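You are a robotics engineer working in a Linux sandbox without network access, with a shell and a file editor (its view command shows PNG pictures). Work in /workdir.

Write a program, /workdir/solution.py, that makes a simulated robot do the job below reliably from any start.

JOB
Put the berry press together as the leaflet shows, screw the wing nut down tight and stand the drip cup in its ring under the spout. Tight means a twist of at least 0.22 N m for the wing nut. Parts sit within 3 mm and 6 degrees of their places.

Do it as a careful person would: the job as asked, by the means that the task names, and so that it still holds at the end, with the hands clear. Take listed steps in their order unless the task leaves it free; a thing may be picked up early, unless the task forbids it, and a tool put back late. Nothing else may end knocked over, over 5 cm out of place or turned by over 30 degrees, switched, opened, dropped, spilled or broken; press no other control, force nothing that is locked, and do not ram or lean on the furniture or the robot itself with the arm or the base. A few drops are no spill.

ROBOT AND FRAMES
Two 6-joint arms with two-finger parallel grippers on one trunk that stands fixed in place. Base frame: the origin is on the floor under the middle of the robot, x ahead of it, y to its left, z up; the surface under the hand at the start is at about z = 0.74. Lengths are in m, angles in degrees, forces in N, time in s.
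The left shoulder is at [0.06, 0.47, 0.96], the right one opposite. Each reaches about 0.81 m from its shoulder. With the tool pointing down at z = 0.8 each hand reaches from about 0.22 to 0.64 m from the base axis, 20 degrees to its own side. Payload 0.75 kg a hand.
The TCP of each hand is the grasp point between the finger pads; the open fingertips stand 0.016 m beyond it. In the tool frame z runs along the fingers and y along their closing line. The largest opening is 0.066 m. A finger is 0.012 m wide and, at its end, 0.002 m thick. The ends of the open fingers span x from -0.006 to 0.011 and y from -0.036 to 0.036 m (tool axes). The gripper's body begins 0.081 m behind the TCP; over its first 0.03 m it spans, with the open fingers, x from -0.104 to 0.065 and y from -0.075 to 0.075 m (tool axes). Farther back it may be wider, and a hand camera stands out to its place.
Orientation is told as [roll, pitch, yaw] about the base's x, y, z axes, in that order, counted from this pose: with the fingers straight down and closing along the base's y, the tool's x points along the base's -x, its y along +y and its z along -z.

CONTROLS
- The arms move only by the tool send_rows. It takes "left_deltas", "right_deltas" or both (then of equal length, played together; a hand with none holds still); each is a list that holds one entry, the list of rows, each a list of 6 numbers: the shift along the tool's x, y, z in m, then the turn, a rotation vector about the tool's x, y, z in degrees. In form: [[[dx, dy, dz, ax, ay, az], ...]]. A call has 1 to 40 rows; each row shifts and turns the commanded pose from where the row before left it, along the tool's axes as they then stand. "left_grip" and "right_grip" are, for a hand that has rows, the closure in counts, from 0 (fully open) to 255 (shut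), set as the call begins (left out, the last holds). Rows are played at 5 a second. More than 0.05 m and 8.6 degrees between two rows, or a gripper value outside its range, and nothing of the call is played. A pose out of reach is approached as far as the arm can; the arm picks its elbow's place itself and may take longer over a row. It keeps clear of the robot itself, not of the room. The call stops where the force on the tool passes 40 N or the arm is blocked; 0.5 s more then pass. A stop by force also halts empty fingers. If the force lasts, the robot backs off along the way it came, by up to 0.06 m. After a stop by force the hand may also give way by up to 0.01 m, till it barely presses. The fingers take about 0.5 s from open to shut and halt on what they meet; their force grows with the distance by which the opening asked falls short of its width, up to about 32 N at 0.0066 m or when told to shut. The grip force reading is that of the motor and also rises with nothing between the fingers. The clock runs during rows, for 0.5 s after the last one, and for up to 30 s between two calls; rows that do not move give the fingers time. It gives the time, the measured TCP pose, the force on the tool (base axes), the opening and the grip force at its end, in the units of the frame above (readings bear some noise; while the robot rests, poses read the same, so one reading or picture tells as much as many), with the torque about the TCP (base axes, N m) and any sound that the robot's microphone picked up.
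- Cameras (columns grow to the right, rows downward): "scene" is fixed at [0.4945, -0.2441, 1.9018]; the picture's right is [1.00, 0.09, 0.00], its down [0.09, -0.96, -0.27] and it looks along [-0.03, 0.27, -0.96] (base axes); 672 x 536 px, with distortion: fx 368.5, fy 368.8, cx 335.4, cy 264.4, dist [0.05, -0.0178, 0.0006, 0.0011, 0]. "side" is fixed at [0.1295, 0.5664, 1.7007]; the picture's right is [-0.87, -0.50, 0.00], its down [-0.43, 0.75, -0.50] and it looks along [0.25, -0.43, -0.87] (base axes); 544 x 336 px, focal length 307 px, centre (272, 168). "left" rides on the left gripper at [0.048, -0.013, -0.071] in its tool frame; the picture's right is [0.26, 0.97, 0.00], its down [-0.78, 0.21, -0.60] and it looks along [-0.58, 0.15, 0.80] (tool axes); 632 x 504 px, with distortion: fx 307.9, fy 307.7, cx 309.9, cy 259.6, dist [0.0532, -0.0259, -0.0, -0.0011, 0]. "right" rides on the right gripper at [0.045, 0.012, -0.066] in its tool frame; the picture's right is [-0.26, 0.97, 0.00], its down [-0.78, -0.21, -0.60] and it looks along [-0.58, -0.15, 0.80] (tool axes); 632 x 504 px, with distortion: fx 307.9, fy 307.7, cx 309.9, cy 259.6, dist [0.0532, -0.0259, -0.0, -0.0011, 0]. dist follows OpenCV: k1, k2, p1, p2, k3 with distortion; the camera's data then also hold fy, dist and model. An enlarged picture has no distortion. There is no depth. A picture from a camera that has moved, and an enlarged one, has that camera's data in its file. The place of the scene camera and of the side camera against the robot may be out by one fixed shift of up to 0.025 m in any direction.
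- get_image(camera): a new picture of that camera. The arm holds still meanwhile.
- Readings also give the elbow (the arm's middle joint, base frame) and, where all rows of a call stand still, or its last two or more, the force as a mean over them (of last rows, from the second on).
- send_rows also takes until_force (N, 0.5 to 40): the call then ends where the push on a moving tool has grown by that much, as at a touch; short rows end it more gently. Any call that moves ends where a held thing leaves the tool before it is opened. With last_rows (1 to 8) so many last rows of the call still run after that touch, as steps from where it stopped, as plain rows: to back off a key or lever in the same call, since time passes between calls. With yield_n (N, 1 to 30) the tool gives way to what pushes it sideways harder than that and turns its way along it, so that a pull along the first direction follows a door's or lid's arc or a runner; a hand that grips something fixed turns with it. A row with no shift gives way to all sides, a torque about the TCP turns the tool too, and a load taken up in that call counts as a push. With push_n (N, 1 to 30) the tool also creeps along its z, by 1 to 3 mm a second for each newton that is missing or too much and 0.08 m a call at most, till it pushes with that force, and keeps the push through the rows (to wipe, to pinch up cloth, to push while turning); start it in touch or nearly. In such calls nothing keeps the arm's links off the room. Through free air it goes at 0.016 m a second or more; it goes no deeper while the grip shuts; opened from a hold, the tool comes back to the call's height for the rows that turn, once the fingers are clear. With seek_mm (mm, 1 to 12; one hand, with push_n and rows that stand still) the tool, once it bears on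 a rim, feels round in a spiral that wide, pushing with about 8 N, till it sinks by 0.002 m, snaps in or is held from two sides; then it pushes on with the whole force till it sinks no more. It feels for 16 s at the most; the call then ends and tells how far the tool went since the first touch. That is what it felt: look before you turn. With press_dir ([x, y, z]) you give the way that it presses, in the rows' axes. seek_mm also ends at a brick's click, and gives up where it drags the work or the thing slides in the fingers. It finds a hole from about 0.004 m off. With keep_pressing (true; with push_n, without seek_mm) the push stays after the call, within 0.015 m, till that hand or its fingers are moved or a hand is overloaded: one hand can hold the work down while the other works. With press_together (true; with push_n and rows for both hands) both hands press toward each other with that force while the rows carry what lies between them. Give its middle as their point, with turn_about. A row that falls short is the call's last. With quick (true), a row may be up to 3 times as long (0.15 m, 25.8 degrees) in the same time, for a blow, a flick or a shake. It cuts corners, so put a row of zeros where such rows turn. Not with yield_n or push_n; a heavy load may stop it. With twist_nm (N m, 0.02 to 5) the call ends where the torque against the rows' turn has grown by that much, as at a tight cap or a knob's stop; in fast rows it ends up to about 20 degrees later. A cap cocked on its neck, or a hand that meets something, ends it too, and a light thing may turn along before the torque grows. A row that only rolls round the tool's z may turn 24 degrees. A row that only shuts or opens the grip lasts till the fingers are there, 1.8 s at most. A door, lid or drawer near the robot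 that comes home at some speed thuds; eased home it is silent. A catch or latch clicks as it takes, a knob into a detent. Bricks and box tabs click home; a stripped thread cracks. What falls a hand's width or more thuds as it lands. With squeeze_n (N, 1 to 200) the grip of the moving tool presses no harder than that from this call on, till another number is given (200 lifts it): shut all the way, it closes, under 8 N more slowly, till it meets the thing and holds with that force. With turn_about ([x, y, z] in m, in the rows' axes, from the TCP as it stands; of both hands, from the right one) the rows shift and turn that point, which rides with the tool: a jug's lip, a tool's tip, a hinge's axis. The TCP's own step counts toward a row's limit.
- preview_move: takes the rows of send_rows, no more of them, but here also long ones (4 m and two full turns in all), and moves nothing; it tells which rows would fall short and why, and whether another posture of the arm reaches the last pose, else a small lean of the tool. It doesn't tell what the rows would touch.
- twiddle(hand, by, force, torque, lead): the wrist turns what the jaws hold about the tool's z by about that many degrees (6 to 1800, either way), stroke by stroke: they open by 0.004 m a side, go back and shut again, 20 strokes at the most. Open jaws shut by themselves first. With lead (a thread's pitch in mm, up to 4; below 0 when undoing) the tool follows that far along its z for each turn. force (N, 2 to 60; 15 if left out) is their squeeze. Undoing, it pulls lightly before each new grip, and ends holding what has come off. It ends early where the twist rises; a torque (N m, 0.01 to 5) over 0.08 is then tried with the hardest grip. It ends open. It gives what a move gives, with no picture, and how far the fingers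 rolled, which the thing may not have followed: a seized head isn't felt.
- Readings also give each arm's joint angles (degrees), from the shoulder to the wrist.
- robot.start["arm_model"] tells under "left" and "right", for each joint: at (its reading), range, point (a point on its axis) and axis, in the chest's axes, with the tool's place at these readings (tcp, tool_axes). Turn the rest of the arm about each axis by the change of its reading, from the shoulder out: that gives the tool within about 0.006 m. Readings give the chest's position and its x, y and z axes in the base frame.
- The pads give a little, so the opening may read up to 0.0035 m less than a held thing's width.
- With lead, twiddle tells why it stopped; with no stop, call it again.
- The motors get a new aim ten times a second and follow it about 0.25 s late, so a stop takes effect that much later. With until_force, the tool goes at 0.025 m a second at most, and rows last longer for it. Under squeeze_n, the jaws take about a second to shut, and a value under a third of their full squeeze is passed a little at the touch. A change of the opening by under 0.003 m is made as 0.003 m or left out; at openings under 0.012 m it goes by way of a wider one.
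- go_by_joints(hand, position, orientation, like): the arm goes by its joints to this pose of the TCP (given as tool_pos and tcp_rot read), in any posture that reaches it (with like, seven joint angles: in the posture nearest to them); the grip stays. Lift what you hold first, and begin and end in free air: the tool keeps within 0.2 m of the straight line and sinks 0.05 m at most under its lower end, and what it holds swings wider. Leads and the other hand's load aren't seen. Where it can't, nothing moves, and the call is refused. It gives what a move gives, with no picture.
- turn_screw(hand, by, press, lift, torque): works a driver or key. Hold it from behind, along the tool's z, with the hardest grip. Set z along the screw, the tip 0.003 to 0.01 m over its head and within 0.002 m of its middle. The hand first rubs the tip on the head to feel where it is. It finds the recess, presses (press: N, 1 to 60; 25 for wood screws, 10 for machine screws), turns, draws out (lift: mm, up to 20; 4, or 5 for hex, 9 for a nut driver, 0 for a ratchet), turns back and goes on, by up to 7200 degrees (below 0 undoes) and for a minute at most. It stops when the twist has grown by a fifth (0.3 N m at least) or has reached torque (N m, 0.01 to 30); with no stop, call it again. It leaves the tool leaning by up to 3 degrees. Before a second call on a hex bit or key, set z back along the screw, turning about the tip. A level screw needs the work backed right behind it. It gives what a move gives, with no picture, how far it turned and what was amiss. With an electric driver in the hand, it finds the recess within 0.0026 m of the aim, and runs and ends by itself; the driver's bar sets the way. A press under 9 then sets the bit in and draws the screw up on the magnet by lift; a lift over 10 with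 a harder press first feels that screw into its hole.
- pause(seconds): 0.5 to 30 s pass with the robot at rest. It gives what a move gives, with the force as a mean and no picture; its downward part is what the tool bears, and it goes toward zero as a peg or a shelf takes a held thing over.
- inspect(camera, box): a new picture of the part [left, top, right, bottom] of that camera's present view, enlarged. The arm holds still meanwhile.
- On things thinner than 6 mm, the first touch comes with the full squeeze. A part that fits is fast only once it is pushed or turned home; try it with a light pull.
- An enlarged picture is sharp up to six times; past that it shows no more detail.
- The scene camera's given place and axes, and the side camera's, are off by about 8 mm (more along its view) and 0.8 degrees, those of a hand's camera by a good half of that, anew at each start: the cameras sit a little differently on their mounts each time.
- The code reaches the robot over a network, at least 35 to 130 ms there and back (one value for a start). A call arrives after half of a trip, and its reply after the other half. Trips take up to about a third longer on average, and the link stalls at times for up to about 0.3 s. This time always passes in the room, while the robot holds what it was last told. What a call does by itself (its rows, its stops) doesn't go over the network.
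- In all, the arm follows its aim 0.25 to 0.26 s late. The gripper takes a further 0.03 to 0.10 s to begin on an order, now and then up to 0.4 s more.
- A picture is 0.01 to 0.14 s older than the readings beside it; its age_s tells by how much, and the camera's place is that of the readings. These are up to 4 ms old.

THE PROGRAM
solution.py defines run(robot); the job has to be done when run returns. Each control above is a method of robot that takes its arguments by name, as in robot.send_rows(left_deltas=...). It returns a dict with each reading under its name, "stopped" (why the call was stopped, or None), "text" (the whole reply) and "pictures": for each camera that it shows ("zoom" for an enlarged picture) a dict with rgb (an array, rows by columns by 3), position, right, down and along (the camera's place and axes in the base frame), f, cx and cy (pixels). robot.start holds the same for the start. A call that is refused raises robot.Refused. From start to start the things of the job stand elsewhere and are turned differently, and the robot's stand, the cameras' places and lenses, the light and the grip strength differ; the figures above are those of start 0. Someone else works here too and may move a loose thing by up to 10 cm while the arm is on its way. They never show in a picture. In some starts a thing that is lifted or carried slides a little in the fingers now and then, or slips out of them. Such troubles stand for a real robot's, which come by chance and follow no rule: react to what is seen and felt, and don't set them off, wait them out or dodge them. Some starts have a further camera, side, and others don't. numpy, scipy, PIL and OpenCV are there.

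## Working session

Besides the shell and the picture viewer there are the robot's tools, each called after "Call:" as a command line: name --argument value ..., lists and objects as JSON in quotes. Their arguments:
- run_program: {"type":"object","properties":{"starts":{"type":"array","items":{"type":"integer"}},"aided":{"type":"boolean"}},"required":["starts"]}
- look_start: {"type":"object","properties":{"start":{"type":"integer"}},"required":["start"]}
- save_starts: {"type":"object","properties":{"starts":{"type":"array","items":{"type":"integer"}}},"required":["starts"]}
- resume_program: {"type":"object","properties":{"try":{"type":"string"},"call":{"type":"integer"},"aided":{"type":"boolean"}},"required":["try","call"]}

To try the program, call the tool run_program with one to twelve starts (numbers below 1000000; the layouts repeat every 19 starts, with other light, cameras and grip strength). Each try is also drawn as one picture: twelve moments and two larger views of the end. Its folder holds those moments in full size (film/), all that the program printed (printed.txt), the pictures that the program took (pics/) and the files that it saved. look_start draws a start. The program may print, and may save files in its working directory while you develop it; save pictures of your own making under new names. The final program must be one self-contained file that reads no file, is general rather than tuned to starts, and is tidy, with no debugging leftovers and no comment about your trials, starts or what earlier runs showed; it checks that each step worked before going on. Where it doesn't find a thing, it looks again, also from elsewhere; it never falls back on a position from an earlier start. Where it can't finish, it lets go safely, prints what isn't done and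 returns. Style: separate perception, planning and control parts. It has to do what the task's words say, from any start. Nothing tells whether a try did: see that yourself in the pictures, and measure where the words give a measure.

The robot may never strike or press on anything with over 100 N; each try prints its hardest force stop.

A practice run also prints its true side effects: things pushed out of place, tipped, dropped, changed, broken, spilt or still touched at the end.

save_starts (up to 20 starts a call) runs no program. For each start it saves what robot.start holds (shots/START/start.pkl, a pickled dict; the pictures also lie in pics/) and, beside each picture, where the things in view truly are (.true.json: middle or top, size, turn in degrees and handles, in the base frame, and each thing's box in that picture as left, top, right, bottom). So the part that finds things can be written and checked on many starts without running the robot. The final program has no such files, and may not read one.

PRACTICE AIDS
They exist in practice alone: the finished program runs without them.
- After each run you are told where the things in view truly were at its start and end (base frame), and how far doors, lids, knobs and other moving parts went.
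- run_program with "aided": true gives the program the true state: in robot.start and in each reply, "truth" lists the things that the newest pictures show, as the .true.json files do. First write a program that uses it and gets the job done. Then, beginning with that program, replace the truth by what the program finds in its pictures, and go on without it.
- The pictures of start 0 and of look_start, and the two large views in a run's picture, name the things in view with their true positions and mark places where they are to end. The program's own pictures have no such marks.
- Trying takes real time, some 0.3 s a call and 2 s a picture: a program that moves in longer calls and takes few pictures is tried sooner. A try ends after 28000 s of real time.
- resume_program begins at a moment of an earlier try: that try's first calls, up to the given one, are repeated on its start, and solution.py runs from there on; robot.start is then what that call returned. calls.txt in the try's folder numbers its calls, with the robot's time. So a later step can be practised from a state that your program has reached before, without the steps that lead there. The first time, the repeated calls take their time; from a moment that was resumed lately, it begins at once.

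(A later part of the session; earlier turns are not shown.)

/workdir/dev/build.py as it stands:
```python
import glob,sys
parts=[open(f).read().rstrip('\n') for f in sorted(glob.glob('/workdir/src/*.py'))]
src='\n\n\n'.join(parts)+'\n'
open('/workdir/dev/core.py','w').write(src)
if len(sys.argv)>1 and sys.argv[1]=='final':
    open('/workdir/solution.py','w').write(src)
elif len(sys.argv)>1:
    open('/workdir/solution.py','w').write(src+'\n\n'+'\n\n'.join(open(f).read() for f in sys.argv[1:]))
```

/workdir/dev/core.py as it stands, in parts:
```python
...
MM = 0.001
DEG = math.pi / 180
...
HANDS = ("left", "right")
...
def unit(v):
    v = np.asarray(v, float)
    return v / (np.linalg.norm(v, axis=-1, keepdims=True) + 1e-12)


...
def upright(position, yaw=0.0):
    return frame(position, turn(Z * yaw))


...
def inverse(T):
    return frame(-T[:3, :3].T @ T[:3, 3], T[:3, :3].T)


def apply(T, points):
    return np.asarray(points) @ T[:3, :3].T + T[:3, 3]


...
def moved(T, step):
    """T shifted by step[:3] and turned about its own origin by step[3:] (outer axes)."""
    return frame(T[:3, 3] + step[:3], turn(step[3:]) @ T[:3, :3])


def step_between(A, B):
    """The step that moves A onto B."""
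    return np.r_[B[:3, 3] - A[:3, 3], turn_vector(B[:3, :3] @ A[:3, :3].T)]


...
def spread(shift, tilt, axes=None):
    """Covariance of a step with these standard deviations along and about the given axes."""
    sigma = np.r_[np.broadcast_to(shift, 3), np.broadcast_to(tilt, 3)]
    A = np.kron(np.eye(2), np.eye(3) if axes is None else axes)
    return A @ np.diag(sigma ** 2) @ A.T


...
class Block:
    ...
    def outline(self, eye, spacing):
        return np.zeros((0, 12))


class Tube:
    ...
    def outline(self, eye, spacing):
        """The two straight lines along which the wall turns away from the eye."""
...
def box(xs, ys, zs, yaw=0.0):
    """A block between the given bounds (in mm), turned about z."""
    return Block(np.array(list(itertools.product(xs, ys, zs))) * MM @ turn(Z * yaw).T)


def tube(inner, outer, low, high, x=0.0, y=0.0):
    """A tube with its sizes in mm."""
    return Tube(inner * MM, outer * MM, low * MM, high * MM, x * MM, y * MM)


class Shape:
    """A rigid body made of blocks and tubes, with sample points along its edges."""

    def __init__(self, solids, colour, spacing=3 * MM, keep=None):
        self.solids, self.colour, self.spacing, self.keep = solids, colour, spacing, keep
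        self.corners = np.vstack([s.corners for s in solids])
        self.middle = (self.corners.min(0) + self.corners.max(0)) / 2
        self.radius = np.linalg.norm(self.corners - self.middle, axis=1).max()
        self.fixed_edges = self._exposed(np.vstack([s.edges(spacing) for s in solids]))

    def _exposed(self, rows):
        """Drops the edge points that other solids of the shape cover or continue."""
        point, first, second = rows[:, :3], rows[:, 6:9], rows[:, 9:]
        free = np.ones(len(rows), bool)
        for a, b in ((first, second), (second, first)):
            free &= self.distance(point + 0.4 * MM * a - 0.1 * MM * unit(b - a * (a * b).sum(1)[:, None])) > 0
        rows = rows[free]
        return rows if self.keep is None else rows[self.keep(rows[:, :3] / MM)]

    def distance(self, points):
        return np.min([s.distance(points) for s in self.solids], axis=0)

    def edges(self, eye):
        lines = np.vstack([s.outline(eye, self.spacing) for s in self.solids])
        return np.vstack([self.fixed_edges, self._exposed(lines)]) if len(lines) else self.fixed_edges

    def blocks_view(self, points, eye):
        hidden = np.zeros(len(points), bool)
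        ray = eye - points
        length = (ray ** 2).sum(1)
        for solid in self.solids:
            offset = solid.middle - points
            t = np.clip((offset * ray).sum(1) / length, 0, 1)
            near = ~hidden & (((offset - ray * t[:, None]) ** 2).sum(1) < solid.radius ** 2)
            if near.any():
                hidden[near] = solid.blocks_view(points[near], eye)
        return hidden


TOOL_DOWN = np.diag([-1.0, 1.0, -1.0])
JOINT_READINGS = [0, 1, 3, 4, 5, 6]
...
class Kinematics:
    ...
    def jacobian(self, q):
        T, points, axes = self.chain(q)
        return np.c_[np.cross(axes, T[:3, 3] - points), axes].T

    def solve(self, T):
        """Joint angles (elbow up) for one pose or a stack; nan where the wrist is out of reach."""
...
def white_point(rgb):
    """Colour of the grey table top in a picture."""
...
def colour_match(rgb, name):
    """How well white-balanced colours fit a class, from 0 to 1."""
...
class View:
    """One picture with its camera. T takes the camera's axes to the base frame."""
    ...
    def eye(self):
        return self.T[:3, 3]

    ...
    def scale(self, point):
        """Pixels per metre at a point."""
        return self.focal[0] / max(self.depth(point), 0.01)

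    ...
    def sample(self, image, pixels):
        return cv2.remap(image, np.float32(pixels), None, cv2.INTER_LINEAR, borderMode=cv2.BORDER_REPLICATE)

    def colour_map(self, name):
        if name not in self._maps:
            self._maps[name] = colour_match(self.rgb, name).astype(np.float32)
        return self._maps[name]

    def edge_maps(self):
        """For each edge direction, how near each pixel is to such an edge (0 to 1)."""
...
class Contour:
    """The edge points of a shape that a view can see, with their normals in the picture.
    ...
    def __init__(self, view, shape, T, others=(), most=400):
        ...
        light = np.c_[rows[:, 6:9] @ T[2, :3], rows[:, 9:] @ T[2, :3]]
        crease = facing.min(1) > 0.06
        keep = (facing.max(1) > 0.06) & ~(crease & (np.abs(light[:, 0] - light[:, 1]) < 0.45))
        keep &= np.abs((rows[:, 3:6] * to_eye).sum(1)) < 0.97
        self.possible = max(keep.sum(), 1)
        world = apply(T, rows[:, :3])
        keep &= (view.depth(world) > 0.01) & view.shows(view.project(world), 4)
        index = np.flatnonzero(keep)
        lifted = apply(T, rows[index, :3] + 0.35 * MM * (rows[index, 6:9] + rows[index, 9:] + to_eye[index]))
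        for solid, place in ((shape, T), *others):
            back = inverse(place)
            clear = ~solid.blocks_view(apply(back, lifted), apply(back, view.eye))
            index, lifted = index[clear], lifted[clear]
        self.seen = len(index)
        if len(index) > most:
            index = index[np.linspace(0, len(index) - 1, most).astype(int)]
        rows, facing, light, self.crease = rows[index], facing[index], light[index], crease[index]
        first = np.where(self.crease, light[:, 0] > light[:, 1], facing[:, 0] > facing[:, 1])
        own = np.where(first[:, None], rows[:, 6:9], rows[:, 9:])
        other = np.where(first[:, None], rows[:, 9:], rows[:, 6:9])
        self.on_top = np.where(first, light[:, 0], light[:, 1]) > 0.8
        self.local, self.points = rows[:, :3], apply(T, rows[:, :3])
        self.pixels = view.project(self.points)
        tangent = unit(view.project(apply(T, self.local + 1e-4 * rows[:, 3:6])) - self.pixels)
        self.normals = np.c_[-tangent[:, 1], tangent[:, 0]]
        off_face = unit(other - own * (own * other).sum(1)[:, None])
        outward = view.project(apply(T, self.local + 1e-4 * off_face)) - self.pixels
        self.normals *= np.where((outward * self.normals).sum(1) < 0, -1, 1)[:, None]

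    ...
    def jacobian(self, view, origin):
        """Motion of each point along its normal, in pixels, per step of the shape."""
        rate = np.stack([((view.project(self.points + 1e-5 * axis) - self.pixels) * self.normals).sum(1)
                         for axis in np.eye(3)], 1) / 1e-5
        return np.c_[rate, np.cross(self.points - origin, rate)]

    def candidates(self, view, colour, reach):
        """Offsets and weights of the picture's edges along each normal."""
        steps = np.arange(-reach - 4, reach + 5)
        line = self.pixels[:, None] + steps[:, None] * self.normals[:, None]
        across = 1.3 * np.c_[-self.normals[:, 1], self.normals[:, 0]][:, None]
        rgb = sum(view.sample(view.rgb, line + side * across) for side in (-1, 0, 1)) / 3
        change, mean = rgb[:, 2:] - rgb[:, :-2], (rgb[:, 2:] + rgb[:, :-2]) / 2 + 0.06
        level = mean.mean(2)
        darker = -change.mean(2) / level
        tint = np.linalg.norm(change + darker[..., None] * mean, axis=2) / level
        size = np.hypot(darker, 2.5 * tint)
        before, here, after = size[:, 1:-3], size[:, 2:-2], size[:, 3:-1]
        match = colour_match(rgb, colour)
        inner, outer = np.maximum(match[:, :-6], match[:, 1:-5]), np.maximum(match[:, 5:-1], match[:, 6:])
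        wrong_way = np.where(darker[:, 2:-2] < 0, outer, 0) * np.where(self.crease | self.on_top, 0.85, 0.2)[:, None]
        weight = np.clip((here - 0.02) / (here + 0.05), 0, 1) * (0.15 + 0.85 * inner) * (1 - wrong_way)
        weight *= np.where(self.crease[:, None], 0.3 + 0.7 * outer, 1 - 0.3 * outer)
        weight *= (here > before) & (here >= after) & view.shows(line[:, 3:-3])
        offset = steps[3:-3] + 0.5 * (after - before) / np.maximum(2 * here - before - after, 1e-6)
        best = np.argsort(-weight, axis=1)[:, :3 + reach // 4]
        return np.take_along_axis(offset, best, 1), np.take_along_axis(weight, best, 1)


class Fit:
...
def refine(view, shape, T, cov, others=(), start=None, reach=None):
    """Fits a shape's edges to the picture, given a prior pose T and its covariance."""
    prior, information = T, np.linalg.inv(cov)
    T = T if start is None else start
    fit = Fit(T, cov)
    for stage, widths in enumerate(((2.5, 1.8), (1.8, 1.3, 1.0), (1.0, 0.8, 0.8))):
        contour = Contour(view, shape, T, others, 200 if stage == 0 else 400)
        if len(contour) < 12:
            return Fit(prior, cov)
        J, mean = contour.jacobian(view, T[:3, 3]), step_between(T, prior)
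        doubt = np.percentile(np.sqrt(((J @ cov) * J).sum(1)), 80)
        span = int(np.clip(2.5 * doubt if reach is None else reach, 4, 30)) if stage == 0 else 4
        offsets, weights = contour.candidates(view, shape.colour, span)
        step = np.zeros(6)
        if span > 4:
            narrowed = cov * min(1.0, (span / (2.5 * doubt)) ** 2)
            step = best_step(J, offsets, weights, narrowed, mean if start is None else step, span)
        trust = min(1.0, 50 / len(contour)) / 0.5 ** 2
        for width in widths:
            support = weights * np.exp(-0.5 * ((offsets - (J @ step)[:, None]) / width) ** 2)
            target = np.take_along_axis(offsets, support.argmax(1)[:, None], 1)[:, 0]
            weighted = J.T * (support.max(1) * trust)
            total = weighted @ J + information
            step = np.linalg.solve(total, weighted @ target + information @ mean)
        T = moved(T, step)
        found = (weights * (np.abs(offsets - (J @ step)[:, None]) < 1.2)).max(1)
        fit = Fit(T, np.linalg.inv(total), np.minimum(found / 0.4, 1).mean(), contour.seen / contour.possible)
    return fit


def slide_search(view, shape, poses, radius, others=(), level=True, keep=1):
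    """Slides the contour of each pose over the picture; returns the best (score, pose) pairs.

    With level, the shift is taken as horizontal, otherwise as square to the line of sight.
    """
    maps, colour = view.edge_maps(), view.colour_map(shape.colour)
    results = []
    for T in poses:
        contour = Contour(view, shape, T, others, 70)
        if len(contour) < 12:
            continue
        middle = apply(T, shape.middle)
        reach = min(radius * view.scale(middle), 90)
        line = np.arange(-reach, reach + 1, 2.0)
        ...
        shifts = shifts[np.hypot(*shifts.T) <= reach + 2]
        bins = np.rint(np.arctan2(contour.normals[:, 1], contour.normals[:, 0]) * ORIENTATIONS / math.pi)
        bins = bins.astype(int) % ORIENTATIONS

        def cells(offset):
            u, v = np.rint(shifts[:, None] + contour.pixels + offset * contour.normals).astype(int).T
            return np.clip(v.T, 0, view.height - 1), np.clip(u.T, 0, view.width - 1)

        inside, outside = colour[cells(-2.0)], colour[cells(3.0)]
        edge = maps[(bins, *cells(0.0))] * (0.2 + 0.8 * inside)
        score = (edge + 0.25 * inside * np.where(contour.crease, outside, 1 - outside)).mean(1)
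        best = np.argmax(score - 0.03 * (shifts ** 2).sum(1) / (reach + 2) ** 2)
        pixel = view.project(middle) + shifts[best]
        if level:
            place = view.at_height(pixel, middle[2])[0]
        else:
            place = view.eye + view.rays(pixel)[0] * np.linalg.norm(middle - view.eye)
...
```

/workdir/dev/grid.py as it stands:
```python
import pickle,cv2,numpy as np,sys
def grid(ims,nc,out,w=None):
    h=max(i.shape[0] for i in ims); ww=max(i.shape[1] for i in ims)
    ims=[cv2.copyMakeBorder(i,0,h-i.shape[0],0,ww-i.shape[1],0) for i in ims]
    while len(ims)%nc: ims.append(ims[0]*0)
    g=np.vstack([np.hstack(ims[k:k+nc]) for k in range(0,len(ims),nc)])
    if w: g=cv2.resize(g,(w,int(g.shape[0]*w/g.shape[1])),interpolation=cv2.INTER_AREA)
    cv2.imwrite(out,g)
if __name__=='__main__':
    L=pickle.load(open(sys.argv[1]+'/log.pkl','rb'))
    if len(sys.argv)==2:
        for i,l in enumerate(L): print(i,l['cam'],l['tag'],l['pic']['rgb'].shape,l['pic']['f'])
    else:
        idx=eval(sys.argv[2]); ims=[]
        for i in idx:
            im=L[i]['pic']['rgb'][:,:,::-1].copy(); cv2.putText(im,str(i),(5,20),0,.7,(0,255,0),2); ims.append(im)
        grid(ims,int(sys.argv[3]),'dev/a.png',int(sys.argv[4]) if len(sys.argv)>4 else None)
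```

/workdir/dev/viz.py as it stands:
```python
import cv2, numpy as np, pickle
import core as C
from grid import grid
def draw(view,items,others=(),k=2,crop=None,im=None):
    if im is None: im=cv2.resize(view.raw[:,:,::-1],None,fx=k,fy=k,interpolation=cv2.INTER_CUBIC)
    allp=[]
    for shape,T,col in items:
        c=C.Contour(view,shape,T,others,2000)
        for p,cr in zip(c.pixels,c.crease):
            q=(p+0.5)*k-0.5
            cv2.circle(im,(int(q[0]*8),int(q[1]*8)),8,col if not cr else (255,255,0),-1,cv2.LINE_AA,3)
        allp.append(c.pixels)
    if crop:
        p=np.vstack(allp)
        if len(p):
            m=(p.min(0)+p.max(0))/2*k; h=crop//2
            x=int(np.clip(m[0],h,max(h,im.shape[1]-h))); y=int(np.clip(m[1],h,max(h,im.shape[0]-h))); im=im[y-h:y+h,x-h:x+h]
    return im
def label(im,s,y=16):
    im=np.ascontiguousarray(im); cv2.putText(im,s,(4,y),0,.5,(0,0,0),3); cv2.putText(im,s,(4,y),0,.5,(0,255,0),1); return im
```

View /workdir/dev/a.png

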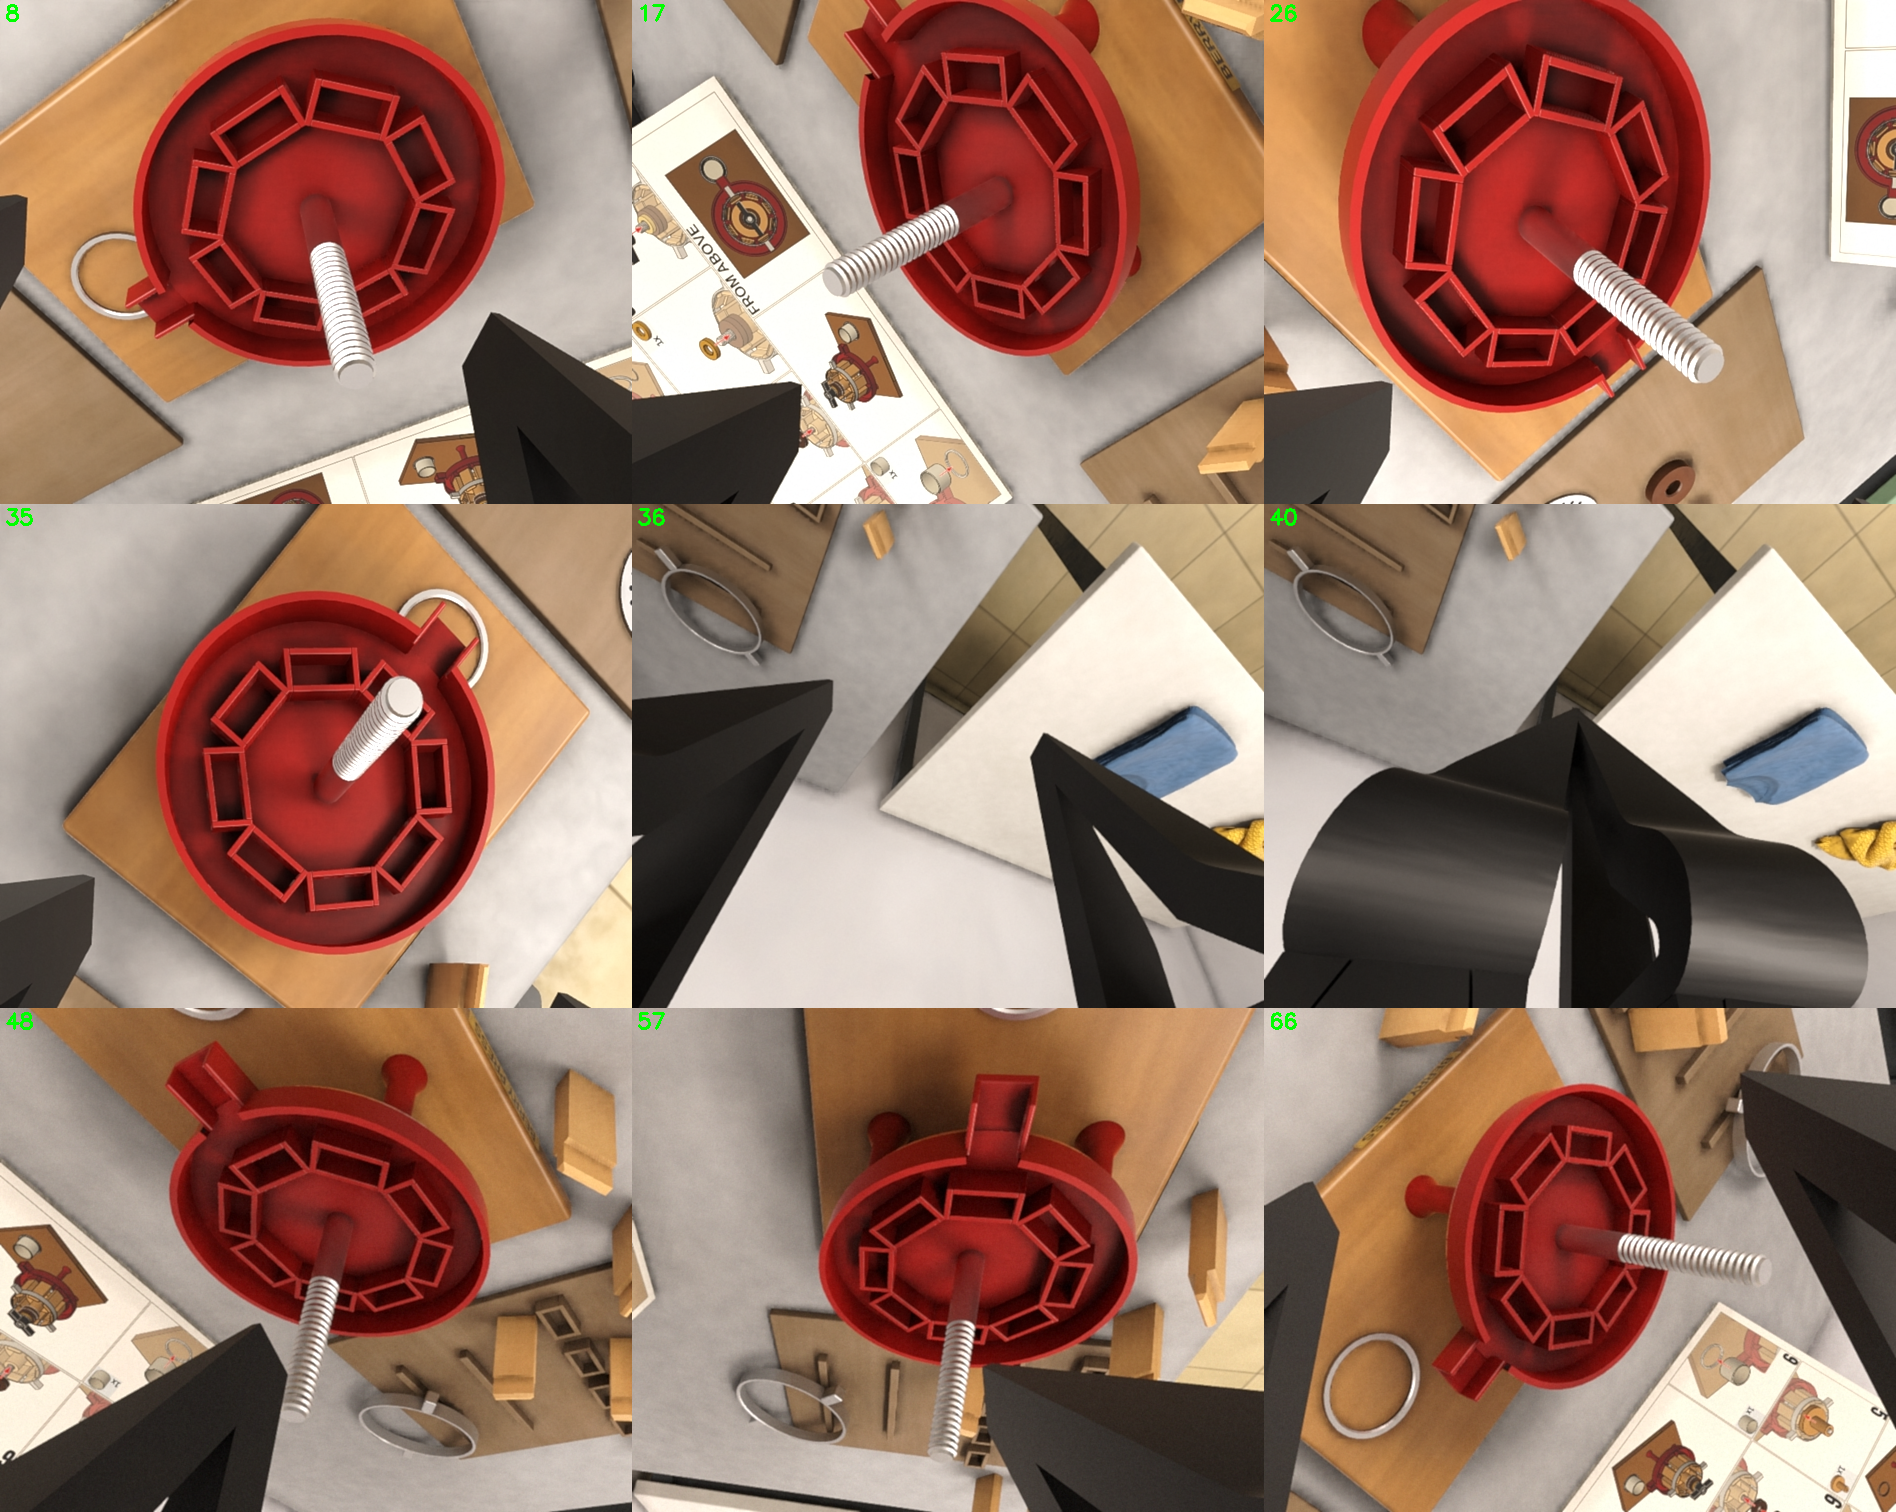

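```bash
cd /workdir; python3 - <<'E'
s=open('src/10_geometry.py').read()
s=s[:s.index('class Shape:')]+'''class Shape:
    """A rigid body made of coloured blocks and tubes, with sample points along its edges.

    groups maps a colour class to its solids; those under None only hide things.
    keep, a function of points in mm, picks the edge points that are worth fitting.
    """

    def __init__(self, groups, spacing=3 * MM, keep=None):
        self.groups, self.spacing, self.keep = groups, spacing, keep
        self.colours = [name for name in groups if name]
        self.solids = [solid for group in groups.values() for solid in group]
        self.corners = np.vstack([solid.corners for solid in self.solids])
        self.middle = (self.corners.min(0) + self.corners.max(0)) / 2
        self.radius = np.linalg.norm(self.corners - self.middle, axis=1).max()
        self.fixed_edges = self._exposed(lambda solid: solid.edges(spacing))

    def _exposed(self, sample):
        """Sampled edge points that no other solid covers, each with its colour's index."""
        found = [(sample(solid), k) for k, name in enumerate(self.colours) for solid in self.groups[name]]
        rows = np.vstack([np.zeros((0, 13))] + [np.c_[part, np.full(len(part), k)] for part, k in found])
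        if self.keep is not None:
            rows = rows[self.keep(rows[:, :3] / MM)]
        if not len(rows):
            return rows
        faces = rows[:, 6:9], rows[:, 9:12]
        probes = [rows[:, :3] + 0.4 * MM * a - 0.1 * MM * unit(b - a * (a * b).sum(1)[:, None])
                  for a, b in (faces, faces[::-1])]
        return rows[self.distance(np.array(probes)).min(0) > 0]

    def distance(self, points):
        return np.min([solid.distance(points) for solid in self.solids], axis=0)

    def edges(self, eye):
        return np.vstack([self.fixed_edges, self._exposed(lambda solid: solid.outline(eye, self.spacing))])

    def blocks_view(self, points, eye):
        hidden = np.zeros(len(points), bool)
        ray = eye - points
        length = (ray ** 2).sum(1)
        for solid in (self.solids if passes_near(points, ray, length, self).any() else ()):
            near = ~hidden & passes_near(points, ray, length, solid)
            if near.any():
                hidden[near] = solid.blocks_view(points[near], eye)
        return hidden


def passes_near(points, ray, length, body):
    """Which segments cross the sphere round a solid or shape."""
    offset = body.middle - points
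    t = np.clip((offset * ray).sum(1) / length, 0, 1)
    return ((offset - ray * t[:, None]) ** 2).sum(1) < body.radius ** 2
'''
open('src/10_geometry.py','w').write(s)
s=open('src/30_vision.py').read()
s=s.replace('rows[:, 9:]','rows[:, 9:12]').replace('rows[index, 9:]','rows[index, 9:12]')
s=s.replace("""        self.local, self.points = rows""","""        self.colours = [(name, rows[:, 12] == k) for k, name in enumerate(shape.colours)]
        self.local, self.points = rows""")
s=s.replace("def candidates(self, view, colour, reach):","def candidates(self, view, reach):")
s=s.replace("""        match = colour_match(rgb, colour)
""","""        match = np.zeros(rgb.shape[:2])
        for name, chosen in self.colours:
            match[chosen] = colour_match(rgb[chosen], name)
""")
s=s.replace("contour.candidates(view, shape.colour, span)","contour.candidates(view, span)")
s=s.replace("maps, colour = view.edge_maps(), view.colour_map(shape.colour)","maps, colour = view.edge_maps(), np.stack([view.colour_map(name) for name in shape.colours])")
s=s.replace("inside, outside = colour[cells(-2.0)], colour[cells(3.0)]","""kinds = np.argmax([chosen for _, chosen in contour.colours], axis=0)
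        inside, outside = colour[(kinds, *cells(-2.0))], colour[(kinds, *cells(3.0))]""")
open('src/30_vision.py','w').write(s)
E
cat > dev/dimfit.py <<'E'
from core import *
from scipy.spatial import cKDTree
def dimfit(make,D,free,obs,iters=6,widths=(3,2,1.5,1,1,.8,.8,.8),prior=None):
    """obs: list of [view,T,cov,others]"""
    D=dict(D); D0=dict(D)
    for it in range(iters):
        sh=make(D); eps=0.002
        shs=[make({**D,k:D[k]+eps}) for k in free]
        A=np.eye(len(free))/3.**2; b=np.array([(D0[k]-D[k])/3.**2 for k in free]); back=[]; rs=[]
        w=widths[min(it,len(widths)-1)]
        for o in obs:
            v,T,cov,oth=o[:4]
            c=Contour(v,sh,T,oth,3000)
            if len(c)<10: back.append(None); continue
            J=c.jacobian(v,T[:3,3]); eye=apply(inverse(T),v.eye)
            Jd=[]
            for s2 in shs:
                P=s2.edges(eye)[:,:3]; d,i=cKDTree(P).query(c.local); dP=np.where((d<2e-5)[:,None],P[i]-c.local,0)
                Jd.append(((dP@T[:3,:3].T)*J[:,:3]).sum(1)/eps)
            Jd=np.array(Jd).T
            ww=w*max(1,v.scale(T[:3,3])/1500) if it<3 else w
            off,wt=c.candidates(v,int(3*ww+2)); sup=wt*np.exp(-.5*(off/ww)**2); t=np.take_along_axis(off,sup.argmax(1)[:,None],1)[:,0]; W=sup.max(1)*4
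            H=(J.T*W)@J+np.linalg.inv(cov); g=(J.T*W)@t; Hd=(J.T*W)@Jd
            if len(o)>4: g=g+np.linalg.inv(cov)@step_between(T,o[4])
            A+=(Jd.T*W)@Jd-Hd.T@np.linalg.solve(H,Hd); b+=(Jd.T*W)@t-Hd.T@np.linalg.solve(H,g); back.append((H,g,Hd)); rs.append(np.mean((abs(t)<1)&(W>.8)))
        d=np.linalg.solve(A,b)
        for k,x in zip(free,d): D[k]+=x
        for o,bk in zip(obs,back):
            if bk: H,g,Hd=bk; o[1]=moved(o[1],np.linalg.solve(H,g-Hd@d))
    sg=np.sqrt(np.diag(np.linalg.inv(A)))
    print(np.mean(rs).round(2),' '.join(f'{k}={D[k]:.2f}({s:.2f})' for k,s in zip(free,sg)))
    return D
def mkview(l):
    v=View(l['pic'],white_point(l['pic']['rgb']))
    if l['cam'] in HANDS:
        m=(v.colour_map('black')>0.5).astype(np.uint8); m=cv2.morphologyEx(m,cv2.MORPH_OPEN,np.ones((7,7)))
        v.usable=cv2.dilate(m,np.ones((7,7)))==0
    return v
E
cat > dev/basefit.py <<'E'
import sys; sys.path.insert(0,'dev')
from dimfit import *
from viz import *
D=dict(R=54,a=8,b=17,w=2.5,zp=90,zf=76,ro=88,ri=84,zr=96,zb=70,rs=8,zs=205,xr=132,rr0=27.7,rr1=31,zring=22,zboard=18,x0=-85,x1=177,y0=98,sp=112,sw=14,zsp=88,zsb=70,rt=6.5)
def make(d):
    globals().update(d)
    S=[]
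    for k in range(8):
        y=k*np.pi/4
        S+=[box((R-a-w,R-a),(-b-w,b+w),(zf,zp),y),box((R+a,R+a+w),(-b-w,b+w),(zf,zp),y),box((R-a,R+a),(b,b+w),(zf,zp),y),box((R-a,R+a),(-b-w,-b),(zf,zp),y)]
    S+=[tube(ri,ro,zb,zr),tube(0,ri+1,zb,zf),box((ro-1,sp),(sw-3,sw),(zsb,zsp)),box((ro-1,sp),(-sw,3-sw),(zsb,zsp))]
    return Shape({'red':S,'steel':[tube(0,rs,120,zs-1.5),tube(0,rt,200,zs),tube(rr0,rr1,zboard,zring,xr)],'wood':[box((x0,x1),(-y0,y0),(0,zboard))],None:[tube(0,rs,zf,121)]},4*MM,lambda p:~((p[:,0]>80)&(p[:,0]<89)&(abs(p[:,1])<16))&(abs(p[:,2]-120)>1))
if __name__=='__main__':
    sh=make(D); obs=[]
    for run,B in (('006_start18',[0.437,0.02]),('006_start7',[.381,-.025]),('006_start3',[.387,.07])):
        L=pickle.load(open(f'runs/{run}/log.pkl','rb')); T0=upright([*B,0.74],-np.pi/2)
        for l in L:
            if l['tag']=='basezoom':
                v=mkview(l)
                s,T=slide_search(v,sh,[T0],0.04,level=False)[0]
                f=refine(v,sh,T0,spread(0.02,0.06),start=T,reach=20)
                f=refine(v,sh,T0,spread(0.02,0.06),start=f.T,reach=8)
                st=step_between(T0,f.T); print(round(s,2),round(f.quality,2),round(f.seen,2),(st[:3]*1000).round(1),(st[3:]/DEG).round(1))
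                if f.quality>0.45: obs.append([v,f.T,spread(0.02,0.06),()])
    free=[k for k in D if k not in('R','zp','zf')]
    for r in range(2): D=dimfit(make,D,free,obs)
    sh=make(D); pickle.dump(D,open('dev/baseD.pkl','wb'))
    grid([draw(o[0],[(sh,o[1],(0,255,0))],k=1.5) for o in obs[1:9:2]],2,'dev/a.png')
E
python3 dev/build.py; time python3 dev/basefit.py
```

```text
0.57 0.54 0.8 [-7.6  7.6 -0.6] [0.6 0.7 0.3]
0.52 0.52 0.68 [-9.7 16.2 -7.2] [0.9 1.7 0.9]
0.5 0.57 0.71 [-6.4  7.  -2.4] [-0.5  1.  -0.1]
0.64 0.59 0.89 [-9.1  3.   3.3] [-1.   1.4 -0.5]
0.57 0.5 0.71 [ -8.7  -3.2 -11.4] [-0.9  1.6  1.2]
0.64 0.55 0.72 [-3.5  5.2  7.4] [0.7 0.1 1.6]
0.57 0.51 0.84 [-3.2  6.5 -1.6] [0.9 0.4 1.7]
0.48 0.53 0.67 [-10.7  -5.3  -4.6] [0.1 2.  1.8]
0.52 0.61 0.89 [19.6  3.6  8.2] [ 0.9 -2.  -0.5]
0.47 0.62 0.83 [19.7  0.1 14.3] [ 1.5 -2.4 -0.8]
0.52 0.54 0.74 [19.4 -3.6 13.8] [ 1.7 -1.6 -1.7]
0.36 0.46 0.78 [15.7  5.7  7.6] [ 2.1 -1.3 -1.8]
0.47 0.67 0.52 [ 11.4 -12.5   0.4] [-1.2 -0.4 -0.9]
0.52 0.62 0.54 [10.7 -7.   4.2] [ 0.  -0.8 -0.5]
0.5 0.61 0.6 [ 11.2 -12.5   2.2] [-1.1 -0.6 -1.2]
0.59 0.71 0.85 [16.1 -8.6  7.1] [-0.1 -1.4 -1.6]
0.57 0.62 0.81 [ -7.4 -16.    1.4] [-1.7  0.9 -0.4]
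0.58 0.65 0.83 [ -1.1 -10.5   6.3] [-1.4 -0.1  1.1]
0.6 0.65 0.83 [ -1.  -12.7   6.8] [-1.  -0.2  1. ]
0.59 0.55 0.69 [16.4  2.7  5.4] [-0.8 -1.1 -0.1]
0.47 0.49 0.65 [8.4 4.9 3.6] [-0.5 -2.3  0.6]
0.46 0.57 0.8 [ 7.8  7.6 12.6] [-0.4 -2.3  1.4]
0.49 0.4 0.6 [13.2 -7.1 -5.8] [-0.8 -2.7  0.8]
0.61 0.66 0.87 [22.8  0.3  2.9] [-1.1 -3.5  0.2]
0.8 a=6.86(0.01) b=15.70(0.01) w=3.46(0.01) ro=88.14(0.01) ri=84.13(0.01) zr=94.09(0.01) zb=71.12(0.12) rs=8.15(0.01) zs=205.08(0.04) xr=130.51(0.03) rr0=26.96(0.02) rr1=31.40(0.02) zring=24.45(0.06) zboard=20.90(0.07) x0=-84.68(0.10) x1=175.46(0.05) y0=100.81(0.02) sp=109.46(0.03) sw=13.67(0.01) zsp=87.56(0.04) zsb=71.64(0.09) rt=7.23(0.03)
0.82 a=6.86(0.01) b=15.70(0.01) w=3.46(0.01) ro=88.15(0.01) ri=84.14(0.01) zr=94.06(0.01) zb=74.23(0.12) rs=8.15(0.01) zs=204.96(0.04) xr=130.57(0.03) rr0=26.99(0.03) rr1=31.37(0.02) zring=24.41(0.07) zboard=20.52(0.06) x0=-84.98(0.09) x1=175.64(0.04) y0=101.71(0.02) sp=109.45(0.03) sw=13.67(0.01) zsp=87.63(0.04) zsb=71.64(0.09) rt=7.83(0.02)
real	0m36.818s
user	0m39.507s
sys	0m0.651s
```

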